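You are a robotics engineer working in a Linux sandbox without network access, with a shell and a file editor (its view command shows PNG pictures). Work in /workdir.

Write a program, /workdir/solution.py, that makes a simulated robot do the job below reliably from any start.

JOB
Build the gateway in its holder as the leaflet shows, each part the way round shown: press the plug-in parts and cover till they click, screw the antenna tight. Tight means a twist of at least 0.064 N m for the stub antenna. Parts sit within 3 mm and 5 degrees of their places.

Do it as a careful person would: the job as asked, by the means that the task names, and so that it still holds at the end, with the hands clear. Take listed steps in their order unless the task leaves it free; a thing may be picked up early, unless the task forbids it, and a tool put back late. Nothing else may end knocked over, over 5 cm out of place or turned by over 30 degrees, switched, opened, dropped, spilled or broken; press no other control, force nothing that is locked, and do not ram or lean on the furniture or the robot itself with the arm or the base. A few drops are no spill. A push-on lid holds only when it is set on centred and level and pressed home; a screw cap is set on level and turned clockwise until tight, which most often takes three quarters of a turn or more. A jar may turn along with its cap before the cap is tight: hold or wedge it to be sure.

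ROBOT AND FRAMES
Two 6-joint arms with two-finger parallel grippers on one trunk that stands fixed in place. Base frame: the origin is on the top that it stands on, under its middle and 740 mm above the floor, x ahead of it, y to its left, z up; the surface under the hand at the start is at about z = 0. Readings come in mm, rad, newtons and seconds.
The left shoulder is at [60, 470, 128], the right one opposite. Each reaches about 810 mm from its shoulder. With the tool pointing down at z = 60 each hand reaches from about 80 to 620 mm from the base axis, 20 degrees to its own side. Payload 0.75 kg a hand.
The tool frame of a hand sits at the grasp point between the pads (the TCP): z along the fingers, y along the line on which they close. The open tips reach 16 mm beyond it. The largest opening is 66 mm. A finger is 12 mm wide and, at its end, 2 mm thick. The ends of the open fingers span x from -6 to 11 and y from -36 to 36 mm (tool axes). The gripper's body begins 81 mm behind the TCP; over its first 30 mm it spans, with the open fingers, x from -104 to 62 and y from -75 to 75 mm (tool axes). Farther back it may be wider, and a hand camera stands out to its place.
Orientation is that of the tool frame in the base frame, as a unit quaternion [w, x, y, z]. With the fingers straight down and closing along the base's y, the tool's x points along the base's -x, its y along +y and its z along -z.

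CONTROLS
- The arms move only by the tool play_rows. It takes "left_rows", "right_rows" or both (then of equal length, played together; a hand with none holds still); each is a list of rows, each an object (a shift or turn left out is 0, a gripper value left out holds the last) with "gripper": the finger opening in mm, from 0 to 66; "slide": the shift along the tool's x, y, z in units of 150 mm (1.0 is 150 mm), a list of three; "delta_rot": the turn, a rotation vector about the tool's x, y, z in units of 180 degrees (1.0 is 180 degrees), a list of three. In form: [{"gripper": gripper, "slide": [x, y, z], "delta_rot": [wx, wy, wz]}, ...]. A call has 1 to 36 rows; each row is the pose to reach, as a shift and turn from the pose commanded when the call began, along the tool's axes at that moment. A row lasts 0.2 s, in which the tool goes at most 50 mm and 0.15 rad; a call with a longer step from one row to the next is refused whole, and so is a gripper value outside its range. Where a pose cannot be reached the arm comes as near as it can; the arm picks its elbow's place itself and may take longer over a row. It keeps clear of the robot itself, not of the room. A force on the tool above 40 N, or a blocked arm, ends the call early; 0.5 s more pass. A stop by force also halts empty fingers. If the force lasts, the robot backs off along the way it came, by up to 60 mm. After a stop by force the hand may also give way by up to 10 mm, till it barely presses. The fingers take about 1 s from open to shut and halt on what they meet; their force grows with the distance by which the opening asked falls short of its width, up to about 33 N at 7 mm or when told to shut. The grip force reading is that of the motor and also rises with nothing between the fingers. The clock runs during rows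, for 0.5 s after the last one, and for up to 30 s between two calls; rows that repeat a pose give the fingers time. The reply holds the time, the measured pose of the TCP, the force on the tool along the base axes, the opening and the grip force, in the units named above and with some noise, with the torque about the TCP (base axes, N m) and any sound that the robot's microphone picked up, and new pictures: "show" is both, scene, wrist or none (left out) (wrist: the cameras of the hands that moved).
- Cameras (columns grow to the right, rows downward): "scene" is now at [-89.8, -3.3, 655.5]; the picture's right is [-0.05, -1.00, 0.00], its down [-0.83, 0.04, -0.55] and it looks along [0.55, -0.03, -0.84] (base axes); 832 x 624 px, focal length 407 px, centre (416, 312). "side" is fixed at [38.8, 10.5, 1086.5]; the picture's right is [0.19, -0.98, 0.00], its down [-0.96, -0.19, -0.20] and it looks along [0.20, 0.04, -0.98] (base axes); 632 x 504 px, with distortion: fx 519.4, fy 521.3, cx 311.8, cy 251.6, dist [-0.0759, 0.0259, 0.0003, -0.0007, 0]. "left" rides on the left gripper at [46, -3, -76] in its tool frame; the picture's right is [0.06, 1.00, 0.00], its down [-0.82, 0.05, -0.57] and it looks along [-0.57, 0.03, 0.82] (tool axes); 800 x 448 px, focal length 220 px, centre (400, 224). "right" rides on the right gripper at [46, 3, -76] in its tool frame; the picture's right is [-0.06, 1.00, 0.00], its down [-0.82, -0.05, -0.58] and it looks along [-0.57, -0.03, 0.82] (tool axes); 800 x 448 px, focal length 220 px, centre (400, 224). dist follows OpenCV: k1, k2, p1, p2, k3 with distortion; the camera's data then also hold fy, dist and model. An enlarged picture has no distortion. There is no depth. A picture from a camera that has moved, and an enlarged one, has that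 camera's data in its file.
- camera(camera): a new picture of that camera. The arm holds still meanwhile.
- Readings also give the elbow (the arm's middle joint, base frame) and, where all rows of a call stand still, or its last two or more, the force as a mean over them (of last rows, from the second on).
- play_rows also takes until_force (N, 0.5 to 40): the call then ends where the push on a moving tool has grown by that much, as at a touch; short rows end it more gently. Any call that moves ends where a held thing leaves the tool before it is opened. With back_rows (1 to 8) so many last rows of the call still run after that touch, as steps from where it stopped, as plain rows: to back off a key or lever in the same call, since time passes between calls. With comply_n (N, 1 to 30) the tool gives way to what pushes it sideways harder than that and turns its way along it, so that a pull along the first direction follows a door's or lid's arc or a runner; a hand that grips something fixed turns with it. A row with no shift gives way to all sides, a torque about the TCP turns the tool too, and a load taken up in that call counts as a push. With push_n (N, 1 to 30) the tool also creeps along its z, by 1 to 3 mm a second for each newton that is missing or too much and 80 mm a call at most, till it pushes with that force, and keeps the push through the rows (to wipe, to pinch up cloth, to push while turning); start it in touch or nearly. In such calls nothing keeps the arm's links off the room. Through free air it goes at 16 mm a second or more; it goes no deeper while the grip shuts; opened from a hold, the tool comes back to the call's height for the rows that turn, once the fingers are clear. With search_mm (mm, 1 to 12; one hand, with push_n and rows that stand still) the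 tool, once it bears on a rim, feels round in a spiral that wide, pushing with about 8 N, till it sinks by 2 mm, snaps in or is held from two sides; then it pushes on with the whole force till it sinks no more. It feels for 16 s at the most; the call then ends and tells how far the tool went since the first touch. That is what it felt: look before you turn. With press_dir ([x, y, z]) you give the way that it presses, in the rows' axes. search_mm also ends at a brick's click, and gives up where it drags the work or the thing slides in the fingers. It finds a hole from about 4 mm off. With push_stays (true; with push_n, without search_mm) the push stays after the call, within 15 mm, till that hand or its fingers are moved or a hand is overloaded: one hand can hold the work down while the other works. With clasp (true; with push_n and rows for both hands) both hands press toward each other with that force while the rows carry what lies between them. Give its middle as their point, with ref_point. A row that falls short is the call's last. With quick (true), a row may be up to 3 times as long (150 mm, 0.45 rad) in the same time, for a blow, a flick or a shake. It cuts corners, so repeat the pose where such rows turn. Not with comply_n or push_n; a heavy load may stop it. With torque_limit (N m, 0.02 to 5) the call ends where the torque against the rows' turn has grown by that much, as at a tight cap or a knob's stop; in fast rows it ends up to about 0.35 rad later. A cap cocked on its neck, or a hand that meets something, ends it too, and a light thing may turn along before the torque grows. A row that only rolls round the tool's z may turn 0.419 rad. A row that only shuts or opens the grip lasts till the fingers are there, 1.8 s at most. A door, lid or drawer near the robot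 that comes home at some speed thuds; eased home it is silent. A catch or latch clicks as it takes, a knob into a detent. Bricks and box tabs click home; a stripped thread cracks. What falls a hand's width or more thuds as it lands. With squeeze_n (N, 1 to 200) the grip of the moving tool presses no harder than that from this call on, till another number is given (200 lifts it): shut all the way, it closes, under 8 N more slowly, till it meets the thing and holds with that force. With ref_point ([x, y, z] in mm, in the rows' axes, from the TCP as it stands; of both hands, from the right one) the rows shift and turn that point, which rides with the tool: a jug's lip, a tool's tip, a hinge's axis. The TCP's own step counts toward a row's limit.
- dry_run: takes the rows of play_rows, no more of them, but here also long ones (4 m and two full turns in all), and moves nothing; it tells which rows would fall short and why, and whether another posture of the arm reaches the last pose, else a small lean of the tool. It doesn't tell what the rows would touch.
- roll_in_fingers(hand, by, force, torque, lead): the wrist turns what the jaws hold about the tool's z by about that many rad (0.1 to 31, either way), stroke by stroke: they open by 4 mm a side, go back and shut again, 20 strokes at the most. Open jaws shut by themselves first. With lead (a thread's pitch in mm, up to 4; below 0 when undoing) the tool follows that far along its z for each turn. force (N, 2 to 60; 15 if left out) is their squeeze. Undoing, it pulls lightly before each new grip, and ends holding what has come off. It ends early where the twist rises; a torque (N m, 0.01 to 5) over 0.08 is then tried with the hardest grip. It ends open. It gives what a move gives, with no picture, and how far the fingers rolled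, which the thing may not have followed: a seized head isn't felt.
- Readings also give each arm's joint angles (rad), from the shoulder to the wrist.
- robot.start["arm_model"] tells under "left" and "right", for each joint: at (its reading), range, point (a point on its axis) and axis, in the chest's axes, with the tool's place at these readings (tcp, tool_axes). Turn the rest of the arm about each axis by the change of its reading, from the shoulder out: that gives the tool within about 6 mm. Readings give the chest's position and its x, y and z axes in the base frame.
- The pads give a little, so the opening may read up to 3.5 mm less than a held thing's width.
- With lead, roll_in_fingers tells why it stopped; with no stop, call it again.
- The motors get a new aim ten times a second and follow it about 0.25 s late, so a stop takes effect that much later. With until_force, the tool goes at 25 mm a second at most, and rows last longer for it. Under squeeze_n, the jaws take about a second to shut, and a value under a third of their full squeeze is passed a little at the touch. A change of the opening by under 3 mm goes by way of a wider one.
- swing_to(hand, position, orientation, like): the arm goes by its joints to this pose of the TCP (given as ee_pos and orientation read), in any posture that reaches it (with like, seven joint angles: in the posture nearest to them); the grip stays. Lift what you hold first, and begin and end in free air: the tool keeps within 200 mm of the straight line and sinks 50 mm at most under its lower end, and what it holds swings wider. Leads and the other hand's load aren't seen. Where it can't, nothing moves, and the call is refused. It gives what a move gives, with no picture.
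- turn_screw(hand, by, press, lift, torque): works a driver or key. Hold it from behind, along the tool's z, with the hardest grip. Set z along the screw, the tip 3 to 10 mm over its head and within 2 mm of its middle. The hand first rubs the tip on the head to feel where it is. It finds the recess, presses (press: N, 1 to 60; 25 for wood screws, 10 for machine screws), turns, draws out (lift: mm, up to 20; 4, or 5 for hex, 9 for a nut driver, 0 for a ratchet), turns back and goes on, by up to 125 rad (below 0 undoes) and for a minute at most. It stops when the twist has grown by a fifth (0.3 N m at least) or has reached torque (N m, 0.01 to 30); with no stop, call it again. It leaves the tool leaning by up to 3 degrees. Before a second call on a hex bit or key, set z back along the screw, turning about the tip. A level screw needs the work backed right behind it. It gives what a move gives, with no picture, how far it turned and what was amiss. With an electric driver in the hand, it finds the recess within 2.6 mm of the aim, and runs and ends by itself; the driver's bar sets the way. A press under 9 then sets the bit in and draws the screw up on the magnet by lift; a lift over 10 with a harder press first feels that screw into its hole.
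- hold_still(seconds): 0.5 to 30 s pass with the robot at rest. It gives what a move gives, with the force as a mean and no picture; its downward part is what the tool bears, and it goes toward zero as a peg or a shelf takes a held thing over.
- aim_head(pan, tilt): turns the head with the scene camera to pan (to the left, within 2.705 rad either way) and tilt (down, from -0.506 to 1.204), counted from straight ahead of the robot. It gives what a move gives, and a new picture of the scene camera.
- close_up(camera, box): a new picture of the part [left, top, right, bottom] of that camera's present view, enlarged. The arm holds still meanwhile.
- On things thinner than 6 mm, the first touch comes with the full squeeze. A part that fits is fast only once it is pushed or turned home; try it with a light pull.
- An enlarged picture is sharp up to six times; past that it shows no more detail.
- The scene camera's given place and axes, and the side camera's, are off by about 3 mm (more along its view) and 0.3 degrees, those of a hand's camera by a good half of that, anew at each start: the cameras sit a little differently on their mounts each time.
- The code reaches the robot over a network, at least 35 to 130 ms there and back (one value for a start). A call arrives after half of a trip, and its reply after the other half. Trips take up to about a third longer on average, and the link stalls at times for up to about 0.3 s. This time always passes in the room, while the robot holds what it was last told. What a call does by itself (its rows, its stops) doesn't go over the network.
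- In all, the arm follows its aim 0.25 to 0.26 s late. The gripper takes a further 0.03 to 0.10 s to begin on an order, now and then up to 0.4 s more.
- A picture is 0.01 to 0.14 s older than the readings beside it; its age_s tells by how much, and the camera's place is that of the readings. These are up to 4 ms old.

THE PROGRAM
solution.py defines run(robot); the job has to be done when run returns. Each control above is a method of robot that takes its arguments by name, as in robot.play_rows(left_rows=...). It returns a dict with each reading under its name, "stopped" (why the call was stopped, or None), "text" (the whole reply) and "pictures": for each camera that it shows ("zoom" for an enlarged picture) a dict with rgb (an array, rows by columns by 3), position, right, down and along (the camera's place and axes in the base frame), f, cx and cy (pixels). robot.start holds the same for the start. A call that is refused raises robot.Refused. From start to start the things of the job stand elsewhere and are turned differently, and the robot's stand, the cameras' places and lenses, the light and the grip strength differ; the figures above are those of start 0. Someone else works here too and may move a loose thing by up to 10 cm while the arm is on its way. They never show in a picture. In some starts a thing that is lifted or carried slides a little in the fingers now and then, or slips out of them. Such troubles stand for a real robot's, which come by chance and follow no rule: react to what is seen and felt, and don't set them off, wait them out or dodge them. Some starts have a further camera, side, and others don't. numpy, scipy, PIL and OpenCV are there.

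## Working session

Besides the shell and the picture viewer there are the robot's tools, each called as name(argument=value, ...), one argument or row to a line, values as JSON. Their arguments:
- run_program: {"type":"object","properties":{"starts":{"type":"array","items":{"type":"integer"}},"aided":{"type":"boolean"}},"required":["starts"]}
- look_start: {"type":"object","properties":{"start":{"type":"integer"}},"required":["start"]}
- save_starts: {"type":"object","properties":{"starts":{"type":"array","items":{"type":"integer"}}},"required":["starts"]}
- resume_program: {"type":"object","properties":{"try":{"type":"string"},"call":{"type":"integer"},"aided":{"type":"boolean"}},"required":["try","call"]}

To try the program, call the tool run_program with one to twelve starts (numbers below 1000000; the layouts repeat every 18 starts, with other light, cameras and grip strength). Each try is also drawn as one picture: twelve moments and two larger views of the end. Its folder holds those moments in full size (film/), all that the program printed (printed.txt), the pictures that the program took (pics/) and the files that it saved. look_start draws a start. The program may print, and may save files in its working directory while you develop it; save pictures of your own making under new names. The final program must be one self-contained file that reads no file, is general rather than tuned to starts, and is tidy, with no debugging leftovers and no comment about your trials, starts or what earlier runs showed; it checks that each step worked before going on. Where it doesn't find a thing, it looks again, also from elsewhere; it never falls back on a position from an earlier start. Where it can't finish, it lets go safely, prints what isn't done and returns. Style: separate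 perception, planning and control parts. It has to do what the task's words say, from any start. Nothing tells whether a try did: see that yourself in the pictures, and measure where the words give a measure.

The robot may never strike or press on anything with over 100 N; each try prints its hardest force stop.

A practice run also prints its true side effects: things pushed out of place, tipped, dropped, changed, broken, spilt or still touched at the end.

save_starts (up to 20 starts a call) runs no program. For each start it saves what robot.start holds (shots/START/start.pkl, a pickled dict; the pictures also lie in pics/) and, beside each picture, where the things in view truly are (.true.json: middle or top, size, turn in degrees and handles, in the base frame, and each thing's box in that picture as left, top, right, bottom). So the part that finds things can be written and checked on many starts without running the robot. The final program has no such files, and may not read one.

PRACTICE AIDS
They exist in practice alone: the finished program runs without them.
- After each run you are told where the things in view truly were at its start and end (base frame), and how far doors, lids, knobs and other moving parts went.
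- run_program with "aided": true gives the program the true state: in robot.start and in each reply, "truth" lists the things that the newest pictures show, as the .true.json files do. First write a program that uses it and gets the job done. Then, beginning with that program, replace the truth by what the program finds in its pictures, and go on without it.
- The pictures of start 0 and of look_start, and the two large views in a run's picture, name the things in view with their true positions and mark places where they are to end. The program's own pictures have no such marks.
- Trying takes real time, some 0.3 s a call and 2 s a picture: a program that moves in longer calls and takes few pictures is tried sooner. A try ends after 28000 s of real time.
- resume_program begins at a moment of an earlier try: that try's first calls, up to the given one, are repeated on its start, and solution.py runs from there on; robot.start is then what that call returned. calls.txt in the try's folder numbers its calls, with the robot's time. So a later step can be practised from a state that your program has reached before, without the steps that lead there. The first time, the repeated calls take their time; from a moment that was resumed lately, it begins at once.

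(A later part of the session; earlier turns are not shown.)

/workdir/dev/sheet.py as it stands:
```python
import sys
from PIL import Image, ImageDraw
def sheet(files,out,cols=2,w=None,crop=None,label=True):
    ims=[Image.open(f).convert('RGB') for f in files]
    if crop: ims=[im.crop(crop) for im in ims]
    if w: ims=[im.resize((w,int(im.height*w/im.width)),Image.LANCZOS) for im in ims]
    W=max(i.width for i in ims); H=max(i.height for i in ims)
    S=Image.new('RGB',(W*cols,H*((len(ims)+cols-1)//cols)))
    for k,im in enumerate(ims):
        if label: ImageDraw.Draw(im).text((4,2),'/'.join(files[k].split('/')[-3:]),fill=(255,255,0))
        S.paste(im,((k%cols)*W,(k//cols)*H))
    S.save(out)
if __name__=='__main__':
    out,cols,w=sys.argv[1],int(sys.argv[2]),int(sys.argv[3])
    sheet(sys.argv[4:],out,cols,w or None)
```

run_program(
  starts=[1,2,3],
  aided=true,
)

```text
start 1: the program ran to its end; ended at 1862 s after 1282 calls; force stops 7, the hardest at 43 N; side effects: none; picture: runs/031_start1/film.png
truly, at the start (base frame, mm): main board middle [253.0, 252.0, 16.0], turned -46.0 degrees; radio module middle [488.0, -164.0, 7.0], turned -19.0 degrees; input module middle [238.0, -202.0, 13.0], turned -117.0 degrees; relay middle [162.0, 34.0, 8.0], turned 155.0 degrees; relay middle [244.0, -317.0, 14.0], turned 58.0 degrees; backup cell middle [502.0, -55.0, 7.0], turned -173.0 degrees; gateway cover middle [486.0, 351.0, 19.0], turned -8.0 degrees; signal terminal middle [464.0, -54.0, 13.0], turned 103.0 degrees; power terminal middle [80.0, -210.0, 13.0], turned 112.0 degrees; stub antenna middle [410.0, -299.0, 35.0], turned -91.0 degrees; gateway housing middle [329.0, 50.0, 16.0], turned -90.0 degrees; kitting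 mat middle [337.0, -223.0, 8.0], turned -91.0 degrees; gateway leaflet middle [659.0, 42.0, 133.0], turned -98.0 degrees
truly, at the end (base frame, mm): main board middle [331.0, 51.0, 33.0], turned -90.0 degrees; radio module middle [327.0, 98.0, 27.0], turned -90.0 degrees; input module middle [327.0, 4.0, 27.0], turned -90.0 degrees; relay middle [360.0, 23.0, 28.0], turned -90.0 degrees; relay middle [360.0, 59.0, 28.0], turned -90.0 degrees; backup cell middle [360.0, 95.0, 27.0], turned -90.0 degrees; gateway cover middle [330.0, 50.0, 35.0], turned -90.0 degrees; signal terminal middle [300.0, 91.0, 33.0], turned 90.0 degrees; power terminal middle [80.0, -190.0, 6.0], turned 116.0 degrees; stub antenna middle [410.0, -299.0, 35.0], turned -91.0 degrees; kitting mat middle [337.0, -223.0, 8.0], turned -91.0 degrees
ttle x1 [0.4 1.5 1.1][0.0 -0.1 0.2]
1801.2  again o185 0.46 [-0.1 0.7 3.1][2.1 -4.0 0.3] TRUE-est [-4.1 -24.2 -13.5] yaw 113.0 tilt 0 foot 0.0
1801.2   text: stops so far: 7, the hardest at 43 N
1802.8  settle x1 [-0.3 -0.3 0.7][-0.1 -0.1 -0.4]
1802.8   text: stops so far: 7, the hardest at 43 N
1804.3   text: stops so far: 7, the hardest at 43 N
1805.3   text: stops so far: 7, the hardest at 43 N
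1806.5  gripped off by [-0.8 0.0 -1.0] gap 14.4
1806.5   text: stops so far: 7, the hardest at 43 N
1808.4   text: stops so far: 7, the hardest at 43 N
1814.1  held o186 0.61 [6.1 -1.4 1.6][3.9 13.4 0.3] gap 14.3 TRUE-est [-4.8 -7.0 -2.7] yaw -90.0 tilt 13 foot 48.0
1814.1  fixed o187 0.76 n203 [4.0 7.7 2.0][-0.5 -0.2 1.0] doubt [0.35 0.39]
1814.1   text: stops so far: 7, the hardest at 43 N
1817.1   text: stops so far: 7, the hardest at 43 N
1818.7   text: stops so far: 7, the hardest at 43 N
1820.0   text: stops so far: 7, the hardest at 43 N
1821.6   text: stops so far: 7, the hardest at 43 N
1823.0   text: stops so far: 7, the hardest at 43 N
1824.5   text: stops so far: 7, the hardest at 43 N
1826.0  settle x7 [-10.6 0.1 -18.4][-1.8 1.2 0.9]
1826.0  held o188 0.26 [0.1 2.8 -6.1][-6.6 -5.3 -0.4] gap 14.0 TRUE-est [4.3 3.2 2.8] yaw -90.0 tilt 60 foot 23.0
Setback with the power terminal: it is not seen in the fingers as planned
1826.0   text: stops so far: 7, the hardest at 43 N
1827.2   text: stops so far: 7, the hardest at 43 N
1829.9   text: stops so far: 7, the hardest at 43 N
1837.2  held o189 0.37 [12.2 0.4 -8.8][0.5 27.0 3.3] gap 14.0 TRUE-est [3.3 -3.4 -6.9] yaw 118.0 tilt 44 foot 38.0
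1837.2   text: stops so far: 7, the hardest at 43 N
1839.2   text: stops so far: 7, the hardest at 43 N
1840.6   text: stops so far: 7, the hardest at 43 N
1841.9   text: stops so far: 7, the hardest at 43 N
1843.3   text: stops so far: 7, the hardest at 43 N
1844.7   text: stops so far: 7, the hardest at 43 N
1846.0   text: stops so far: 7, the hardest at 43 N
1847.6   text: stops so far: 7, the hardest at 43 N
1849.0   text: stops so far: 7, the hardest at 43 N
1850.3  touch [1.4 2.5 -16.6][0.4 -0.4 0.6] F [0.6 -1.5 19.8]
1850.3   text: stops so far: 7, the hardest at 43 N
1851.3   text: stops so far: 7, the hardest at 43 N
1852.3   text: stops so far: 7, the hardest at 43 N
1854.4   text: stops so far: 7, the hardest at 43 N
1855.4   text: stops so far: 7, the hardest at 43 N
1857.2   text: stops so far: 7, the hardest at 43 N
Not fitted: power terminal, stub antenna

start 2: the program ran to its end; ended at 873 s after 650 calls; force stops 49, the hardest at 50 N; side effects: none; picture: runs/031_start2/film.png
truly, at the start (base frame, mm): main board middle [230.0, 179.0, 16.0], turned -73.0 degrees; radio module middle [423.0, -220.0, 13.0], turned -112.0 degrees; input module middle [267.0, -354.0, 13.0], turned -44.0 degrees; relay middle [338.0, -528.0, 8.0], turned -120.0 degrees; relay middle [125.0, -217.0, 8.0], turned 97.0 degrees; backup cell middle [250.0, -223.0, 13.0], turned -21.0 degrees; gateway cover middle [431.0, 197.0, 19.0], turned -95.0 degrees; signal terminal middle [410.0, -57.0, 13.0], turned -22.0 degrees; power terminal middle [330.0, -474.0, 13.0], turned -93.0 degrees; stub antenna middle [428.0, -370.0, 35.0], turned -79.0 degrees; gateway housing middle [279.0, -50.0, 16.0], turned -90.0 degrees; kitting mat middle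 [341.0, -310.0, 8.0], turned -79.0 degrees; gateway leaflet middle [625.0, -46.0, 133.0], turned -87.0 degrees
truly, at the end (base frame, mm): main board middle [274.0, 153.0, 16.0], turned -79.0 degrees; radio module middle [423.0, -220.0, 13.0], turned -112.0 degrees; input module middle [267.0, -354.0, 13.0], turned -44.0 degrees; relay middle [338.0, -528.0, 8.0], turned -120.0 degrees; relay middle [125.0, -217.0, 8.0], turned 97.0 degrees; backup cell middle [250.0, -223.0, 13.0], turned -21.0 degrees; gateway cover middle [431.0, 197.0, 19.0], turned -95.0 degrees; signal terminal middle [410.0, -57.0, 13.0], turned -22.0 degrees; power terminal middle [330.0, -474.0, 13.0], turned -93.0 degrees; stub antenna middle [428.0, -370.0, 35.0], turned -79.0 degrees; gateway housing middle [279.0, -50.0, 16.0], turned -90.0 degrees; kitting mat middle [341.0, -310.0, 8.0], turned -79.0 degrees; gateway leaflet middle [625.0, -46.0, 133.0], turned -87.0 degrees
at 50 N
847.8   text: stops so far: 46, the hardest at 50 N
848.6   text: stops so far: 46, the hardest at 50 N
850.3  held o095 0.08 [-6.5 -1.6 1.7][0.0 -8.3 2.4] gap 43.9 TRUE-est [43.7 -20.1 -27.6] yaw -79.0 tilt 0 foot 0.0
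850.3   text: stops so far: 46, the hardest at 50 N
852.6   text: stops so far: 47, the hardest at 50 N
852.6   text: stopped in row 3 (left hand): the force on the tool passed its limit at 47 N (the readings are from after the stop); the commanded pose is now the measured one
Setback while clearing the hands: the left arm was stopped: stopped in row 3 (left hand): the force on the tool passed its limit at 47 N (the readings are from after the stop); the commanded pose is now the measured one
853.8   text: stops so far: 47, the hardest at 50 N
854.8   text: stops so far: 47, the hardest at 50 N
857.2   text: stops so far: 47, the hardest at 50 N
858.1   text: stops so far: 47, the hardest at 50 N
859.7  held o096 0.08 [-5.5 -1.2 0.7][0.9 -8.2 2.6] gap 43.9 TRUE-est [44.5 -20.2 -28.1] yaw -79.0 tilt 0 foot 0.0
859.7   text: stops so far: 47, the hardest at 50 N
862.1   text: stops so far: 48, the hardest at 50 N
862.1   text: stopped in row 4 (left hand): the force on the tool passed its limit at 45 N (the readings are from after the stop); the commanded pose is now the measured one
Setback while clearing the hands: the left arm was stopped: stopped in row 4 (left hand): the force on the tool passed its limit at 45 N (the readings are from after the stop); the commanded pose is now the measured one
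863.4   text: stops so far: 48, the hardest at 50 N
864.4   text: stops so far: 48, the hardest at 50 N
867.1   text: stops so far: 48, the hardest at 50 N
867.9   text: stops so far: 48, the hardest at 50 N
869.5  held o097 0.08 [-4.6 -0.5 -0.4][0.5 -7.5 2.7] gap 43.9 TRUE-est [45.6 -20.5 -29.1] yaw -79.0 tilt 0 foot 0.0
869.5   text: stops so far: 48, the hardest at 50 N
871.9   text: stops so far: 49, the hardest at 50 N
871.9   text: stopped in row 3 (left hand): the force on the tool passed its limit at 46 N (the readings are from after the stop); the commanded pose is now the measured one
Setback while clearing the hands: the left arm was stopped: stopped in row 3 (left hand): the force on the tool passed its limit at 46 N (the readings are from after the stop); the commanded pose is now the measured one
Not fitted: main board, input module, radio module, relay, relay, backup cell, cover, signal terminal, power terminal, stub antenna

start 3: the program ran to its end; ended at 969 s after 629 calls; force stops 0; side effects: none; picture: runs/031_start3/film.png
truly, at the start (base frame, mm): main board middle [168.0, 165.0, 16.0], turned 122.0 degrees; radio module middle [453.0, -238.0, 11.0], turned -73.0 degrees; input module middle [186.0, -44.0, 7.0], turned -178.0 degrees; relay middle [237.0, -19.0, 8.0], turned -68.0 degrees; relay middle [188.0, -356.0, 8.0], turned -131.0 degrees; backup cell middle [500.0, -172.0, 7.0], turned -113.0 degrees; gateway cover middle [319.0, 321.0, 19.0], turned -2.0 degrees; signal terminal middle [533.0, -65.0, 13.0], turned -64.0 degrees; power terminal middle [298.0, -114.0, 19.0], turned 151.0 degrees; stub antenna middle [415.0, -295.0, 35.0], turned -90.0 degrees; gateway housing middle [329.0, 50.0, 16.0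], turned -90.0 degrees; kitting mat middle [340.0, -220.0, 8.0], turned -90.0 degrees; gateway leaflet middle [665.0, 38.0, 133.0], turned -89.0 degrees
truly, at the end (base frame, mm): main board middle [330.0, 50.0, 33.0], turned -90.0 degrees; radio module middle [326.0, 97.0, 27.0], turned -90.0 degrees; input module middle [326.0, 3.0, 27.0], turned -90.0 degrees; relay middle [359.0, 22.0, 28.0], turned -90.0 degrees; relay middle [359.0, 58.0, 28.0], turned 90.0 degrees; backup cell middle [359.0, 94.0, 27.0], turned -90.0 degrees; gateway cover middle [330.0, 50.0, 35.0], turned -90.0 degrees; signal terminal middle [299.0, 90.0, 33.0], turned 90.0 degrees; power terminal middle [299.0, 20.0, 33.0], turned -90.0 degrees; stub antenna middle [362.0, 22.0, 46.0], turned -6.0 degrees; kitting mat middle [340.0, -220.0, 8.0], turned -90.0 degrees
9.1 1.3s
884.9  fixed o114 0.71 n149 [1.7 0.9 -0.4][0.1 0.7 -0.0] doubt [0.55 0.49]
884.9  lying o115 [0.1 14.6 2.5] turn 13 lean 61.7 low 65.7
884.9 plan stub antenna [363 13 71] left w12 open28 tilt40 seat cost 16.5 1.2s
890.8  settle x1 [-0.8 -1.3 -0.6][-0.0 -0.0 0.1]
890.8  again o116 0.37 [2.3 -6.7 -8.4][-6.9 -1.5 -0.2] TRUE-est [2.9 -12.5 -26.5] yaw -6.0 tilt 90 foot 38.0
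Setback with the stub antenna: it is no longer under the hand
896.0 SURVEY stub an [360 20 56] lean93
896.0 STATE 590
896.0 plan stub antenna [356 -8 57] left w12 open28 tilt50 seat cost 18.8 1.2s
904.6  fixed o117 0.86 n170 [1.1 1.1 1.2][0.0 -0.1 -0.5] doubt [0.34 0.49]
904.6  lying o118 [10.5 2.3 -8.2] turn 4 lean 94.3 low 39.8
904.6 plan stub antenna [369 -6 50] None 1.2s
Setback with the stub antenna: there is no way to grip it
915.2 SURVEY stub an [364 21 50] lean91
915.2 STATE 599
915.2 plan stub antenna [361 -8 51] None 1.2s
Setback with the stub antenna: there is no way to grip it
915.2 SURVEY stub an [364 21 50] lean91
915.2 STATE 602
915.2 plan stub antenna [361 -8 51] None 1.2s
Setback with the stub antenna: there is no way to grip it
915.2 SURVEY stub an [365 21 49] lean90
915.2 STATE 605
915.2 plan stub antenna [362 -8 49] None 1.2s
Setback with the stub antenna: there is no way to grip it
915.2 SURVEY stub an [364 21 50] lean91
915.2 STATE 608
915.2 plan stub antenna [361 -8 50] None 1.1s
Setback with the stub antenna: there is no way to grip it
915.2 SURVEY stub an [364 21 50] lean91
915.2 STATE 611
915.2 plan stub antenna [361 -8 50] None 1.1s
Setback with the stub antenna: there is no way to grip it
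915.2 SURVEY stub an [364 21 50] lean91
915.2 STATE 614
915.2 plan stub antenna [361 -8 50] None 1.1s
Setback with the stub antenna: there is no way to grip it
915.2 SURVEY stub an [366 21 47] lean89
915.2 STATE 617
915.2 plan stub antenna [364 -8 46] None 1.2s
Setback with the stub antenna: there is no way to grip it
915.2 SURVEY stub an [360 20 55] lean93
915.2 STATE 620
915.2 plan stub antenna [356 -8 57] left w12 open28 tilt50 seat cost 19.0 1.2s
955.7  fixed o119 0.87 n164 [-0.1 0.2 -0.3][-0.1 -0.1 0.1] doubt [0.35 0.62]
955.7  lying o120 [9.6 9.7 -16.7] turn 172 lean 80.1 low 27.6
955.7 plan stub antenna [370 59 34] None 1.2s
Setback with the stub antenna: there is no way to grip it
966.5 SURVEY stub an [363 21 52] lean91
966.5 STATE 629
966.5 plan stub antenna [360 -8 52] None 1.1s
Setback with the stub antenna: there is no way to grip it
Not fitted: stub antenna
```

```bash
cd /workdir; sed -i 's/|truth|\\\[/|truth|stops so far|\\[/' dev/probe.py; grep -n "re.match" dev/probe.py | cut -c1-200; grep -v "stops so far" runs/031_start2/printed.txt | head -70 | cut -c1-230
```

```text
64:                if not re.match(r'(time_s|left_|right_|chest|head|(left|right) joints allow|truth|stops so far|\[|\{)', l) and l.strip() and name not in ('camera', 'close_up'): _say('  text:', l[:2
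 10.0 SURVEY main bo [236 183 16] | input m [270 -353 12] | radio m [429 -219 12] | relay [341 -528 7] | relay [129 -215 5] | backup  [255 -222 10] | cover [438 201 19] | signal  [418 -55 10] lean103 | power t [331 -471 16] | stub
 10.0 STATE 18
 10.0 plan main board [236 183 0] left w28 open44 tilt10 seat cost 0.3 0.2s
 24.3  fixed o001 0.84 n308 [-1.2 5.1 2.1][1.0 1.5 -1.8] doubt [0.24 0.32]
 28.0  lying o002 [-1.3 -0.9 -1.3] turn 0 lean 0.2 low -1.4
 28.0 plan main board [235 182 -1] left w28 open44 tilt10 seat cost 0.3 0.2s
 30.6  settle x1 [1.2 -0.2 1.3][-0.4 0.0 -0.1]
 30.6  again o003 0.78 [0.3 -0.4 1.2][-0.1 -0.4 -0.0] 
 32.4  settle x1 [0.6 0.7 0.1][0.2 -0.0 -0.1]
 36.3  gripped off by [1.0 0.0 -0.4] gap 27.2
 42.2  held o004 0.76 [0.5 -0.1 0.3][0.0 0.3 -0.3] gap 27.2 TRUE-est [-0.2 1.3 1.6] yaw -90.0 tilt 1 foot 66.0
 42.2  fixed o005 0.61 n167 [17.6 -17.0 -37.8][-0.9 -5.8 -0.9] doubt [1.54 0.61]
 55.4  settle x7 [-5.2 -10.0 31.3][-3.3 -1.4 -0.7]
 55.4  held o006 0.77 [-0.1 -0.7 -3.3][3.1 0.1 -0.2] gap 27.5 TRUE-est [13.1 -10.0 -38.2] yaw -93.0 tilt 5 foot 17.0
 55.4  fixed o007 0.86 n35 [2.3 0.3 1.4][-0.3 -0.1 0.6] doubt [2.00 0.70]
 65.1   text: stopped in row 4 (left hand): the force on the tool passed its limit at 44 N (the readings are from after the stop); the commanded pose is now the measured one
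Setback with the main board: the left arm was stopped: stopped in row 4 (left hand): the force on the tool passed its limit at 44 N (the readings are from after the stop); the commanded pose is now the measured one
 74.8  held o008 0.74 [-0.2 0.3 -4.9][-0.0 1.0 0.0] gap 27.5 TRUE-est [12.3 -8.1 -20.0] yaw -77.0 tilt 4 foot 6.0
 77.4   text: stopped in row 3 (left hand): the force on the tool passed its limit at 40 N (the readings are from after the stop); the commanded pose is now the measured one
Setback while clearing the hands: the left arm was stopped: stopped in row 3 (left hand): the force on the tool passed its limit at 40 N (the readings are from after the stop); the commanded pose is now the measured one
 84.4  held o009 0.74 [0.1 0.2 -0.1][-1.2 1.4 0.5] gap 27.4 TRUE-est [10.8 -8.5 -18.9] yaw -78.0 tilt 5 foot 0.0
 86.7   text: stopped in row 3 (left hand): the force on the tool passed its limit at 41 N (the readings are from after the stop); the commanded pose is now the measured one
Setback while clearing the hands: the left arm was stopped: stopped in row 3 (left hand): the force on the tool passed its limit at 41 N (the readings are from after the stop); the commanded pose is now the measured one
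 93.8  held o010 0.71 [0.1 -0.0 0.0][-0.0 1.1 0.1] gap 27.4 TRUE-est [12.2 -7.3 -18.7] yaw -78.0 tilt 5 foot 0.0
 96.2   text: stopped in row 3 (left hand): the force on the tool passed its limit at 44 N (the readings are from after the stop); the commanded pose is now the measured one
Setback while clearing the hands: the left arm was stopped: stopped in row 3 (left hand): the force on the tool passed its limit at 44 N (the readings are from after the stop); the commanded pose is now the measured one
103.5 SURVEY main bo [271 180 16] | input m [270 -353 12] | radio m [429 -219 12] | relay [341 -529 7] | relay [129 -215 5] | backup  [255 -222 10] | cover [438 201 19] | signal  [418 -55 11] lean102 | power t [331 -471 16] | stub
103.5 STATE 85
103.5 plan main board [271 181 0] left w28 open44 tilt10 seat cost 0.3 0.2s
118.0  lying o011 [-20.4 2.9 25.4] turn 6 lean 5.1 low 21.5
118.0 plan main board [249 183 25] left w28 open44 tilt10 seat cost 0.8 0.2s
120.2  lying o012 [-6.5 -0.9 0.8] turn 1 lean 5.6 low 22.4
120.2 plan main board [242 182 26] left w28 open44 tilt10 seat cost 0.4 0.2s
124.2  settle x2 [-0.3 0.9 -1.7][0.4 0.1 -0.1]
124.2  again o013 0.24 [5.2 -3.6 -3.7][0.3 -3.9 4.1] TRUE-est [23.9 1.4 -21.5] yaw -78.0 tilt 0 foot 0.0
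Setback with the main board: it is no longer under the hand
129.7  held o014 0.15 [3.1 -0.7 -6.1][1.6 -0.3 2.3] gap 43.9 TRUE-est [34.1 -13.2 -41.0] yaw -78.0 tilt 0 foot 0.0
129.7   text: stopped in row 6 (left hand): the force on the tool passed its limit at 40 N (the readings are from after the stop); the commanded pose is now the measured one
Setback while clearing the hands: the left arm was stopped: stopped in row 6 (left hand): the force on the tool passed its limit at 40 N (the readings are from after the stop); the commanded pose is now the measured one
137.6  held o015 0.11 [-7.6 1.0 7.7][4.0 -5.3 5.8] gap 43.9 TRUE-est [36.7 -9.9 -26.6] yaw -78.0 tilt 0 foot 0.0
137.6   text: stopped in row 4 (left hand): the force on the tool passed its limit at 40 N (the readings are from after the stop); the commanded pose is now the measured one
Setback while clearing the hands: the left arm was stopped: stopped in row 4 (left hand): the force on the tool passed its limit at 40 N (the readings are from after the stop); the commanded pose is now the measured one
145.1  held o016 0.08 [0.9 -0.7 -2.5][2.6 -13.8 3.6] gap 43.6 TRUE-est [47.1 -30.5 -25.0] yaw -79.0 tilt 0 foot 0.0
145.1   text: stopped in row 6 (left hand): the force on the tool passed its limit at 44 N (the readings are from after the stop); the commanded pose is now the measured one
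Setback while clearing the hands: the left arm was stopped: stopped in row 6 (left hand): the force on the tool passed its limit at 44 N (the readings are from after the stop); the commanded pose is now the measured one
153.8 SURVEY main bo [279 157 16] | input m [270 -353 12] | radio m [429 -219 13] | relay [341 -529 7] | relay [129 -215 5] | backup  [255 -222 10] | cover [438 201 19] | signal  [418 -55 10] lean103 | power t [331 -471 16] | stub
153.8 STATE 123
153.8 plan main board [279 157 0] left w28 open44 tilt10 seat cost 0.3 0.2s
167.3  lying o017 [-20.2 3.6 27.4] turn 6 lean 5.1 low 23.5
167.3 plan main board [258 160 27] left w28 open44 tilt10 seat cost 0.8 0.2s
169.6  lying o018 [-6.3 -0.9 0.5] turn 1 lean 5.7 low 24.0
169.6 plan main board [251 159 28] left w28 open44 tilt10 seat cost 0.4 0.2s
173.6  settle x2 [-0.2 0.8 -1.1][0.1 -0.1 -0.1]
173.6  again o019 0.34 [5.9 -2.0 -2.9][-0.3 -2.6 2.3] TRUE-est [22.9 -1.1 -22.9] yaw -79.0 tilt 0 foot 0.0
Setback with the main board: it is no longer under the hand
179.3  held o020 0.08 [-5.7 -0.8 0.9][1.0 -7.7 1.9] gap 43.6 TRUE-est [45.3 -21.1 -28.5] yaw -79.0 tilt 0 foot 0.0
181.6   text: stopped in row 3 (left hand): the force on the tool passed its limit at 49 N (the readings are from after the stop); the commanded pose is now the measured one
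Setback while clearing the hands: the left arm was stopped: stopped in row 3 (left hand): the force on the tool passed its limit at 49 N (the readings are from after the stop); the commanded pose is now the measured one
188.6  held o021 0.07 [-6.8 -0.7 -0.9][1.1 -7.2 2.6] gap 43.6 TRUE-est [45.3 -21.6 -28.8] yaw -79.0 tilt 0 foot 0.0
190.9   text: stopped in row 3 (left hand): the force on the tool passed its limit at 50 N (the readings are from after the stop); the commanded pose is now the measured one
Setback while clearing the hands: the left arm was stopped: stopped in row 3 (left hand): the force on the tool passed its limit at 50 N (the readings are from after the stop); the commanded pose is now the measured one
197.9  held o022 0.07 [-6.5 -0.7 -1.3][1.1 -7.1 2.3] gap 43.6 TRUE-est [45.5 -21.7 -28.8] yaw -79.0 tilt 0 foot 0.0
200.2   text: stopped in row 3 (left hand): the force on the tool passed its limit at 49 N (the readings are from after the stop); the commanded pose is now the measured one
Setback while clearing the hands: the left arm was stopped: stopped in row 3 (left hand): the force on the tool passed its limit at 49 N (the readings are from after the stop); the commanded pose is now the measured one
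207.6 SURVEY main bo [279 157 16] | input m [270 -353 12] | radio m [429 -219 13] | relay [341 -529 7] | relay [129 -215 5] | backup  [255 -222 10] | cover [438 201 19] | signal  [418 -55 11] lean102 | power t [331 -471 16] | stub
207.6 STATE 163
207.6 plan main board [279 157 0] left w28 open44 tilt10 seat cost 0.3 0.2s
221.1  lying o023 [-20.7 3.6 27.1] turn 6 lean 5.1 low 23.1
221.1 plan main board [257 160 27] left w28 open44 tilt10 seat cost 0.8 0.2s
223.3  lying o024 [-6.0 -1.1 1.1] turn 1 lean 5.7 low 24.4
```

View /workdir/runs/031_start2/film.png

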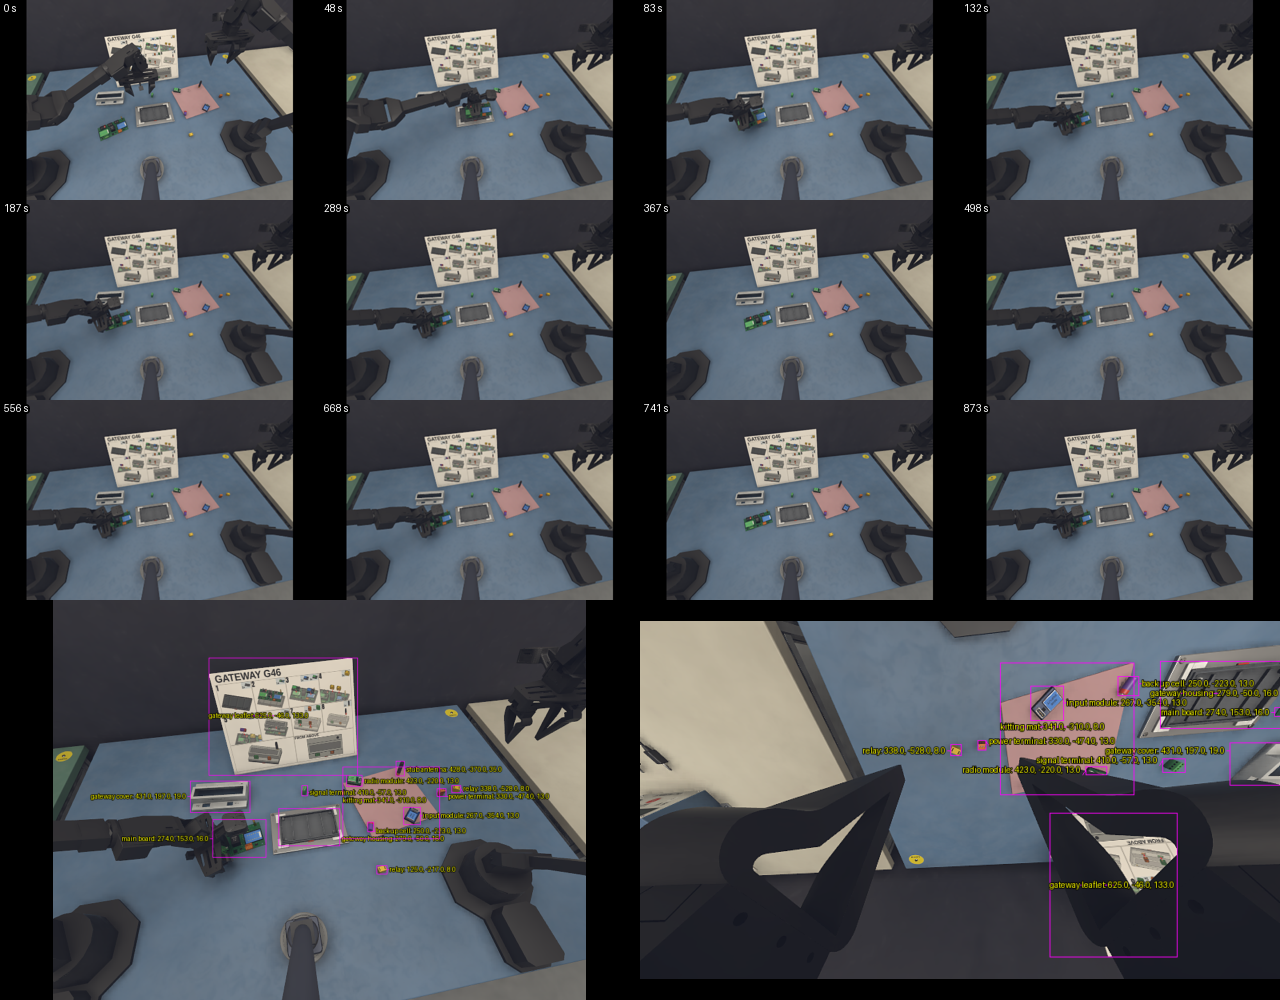

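```bash
cd /workdir; d=runs/031_start2; python3 dev/sheet.py view/a.png 2 800 $d/o001* $d/o004* $d/o005* $d/o007*
```

```text
(no output)
```

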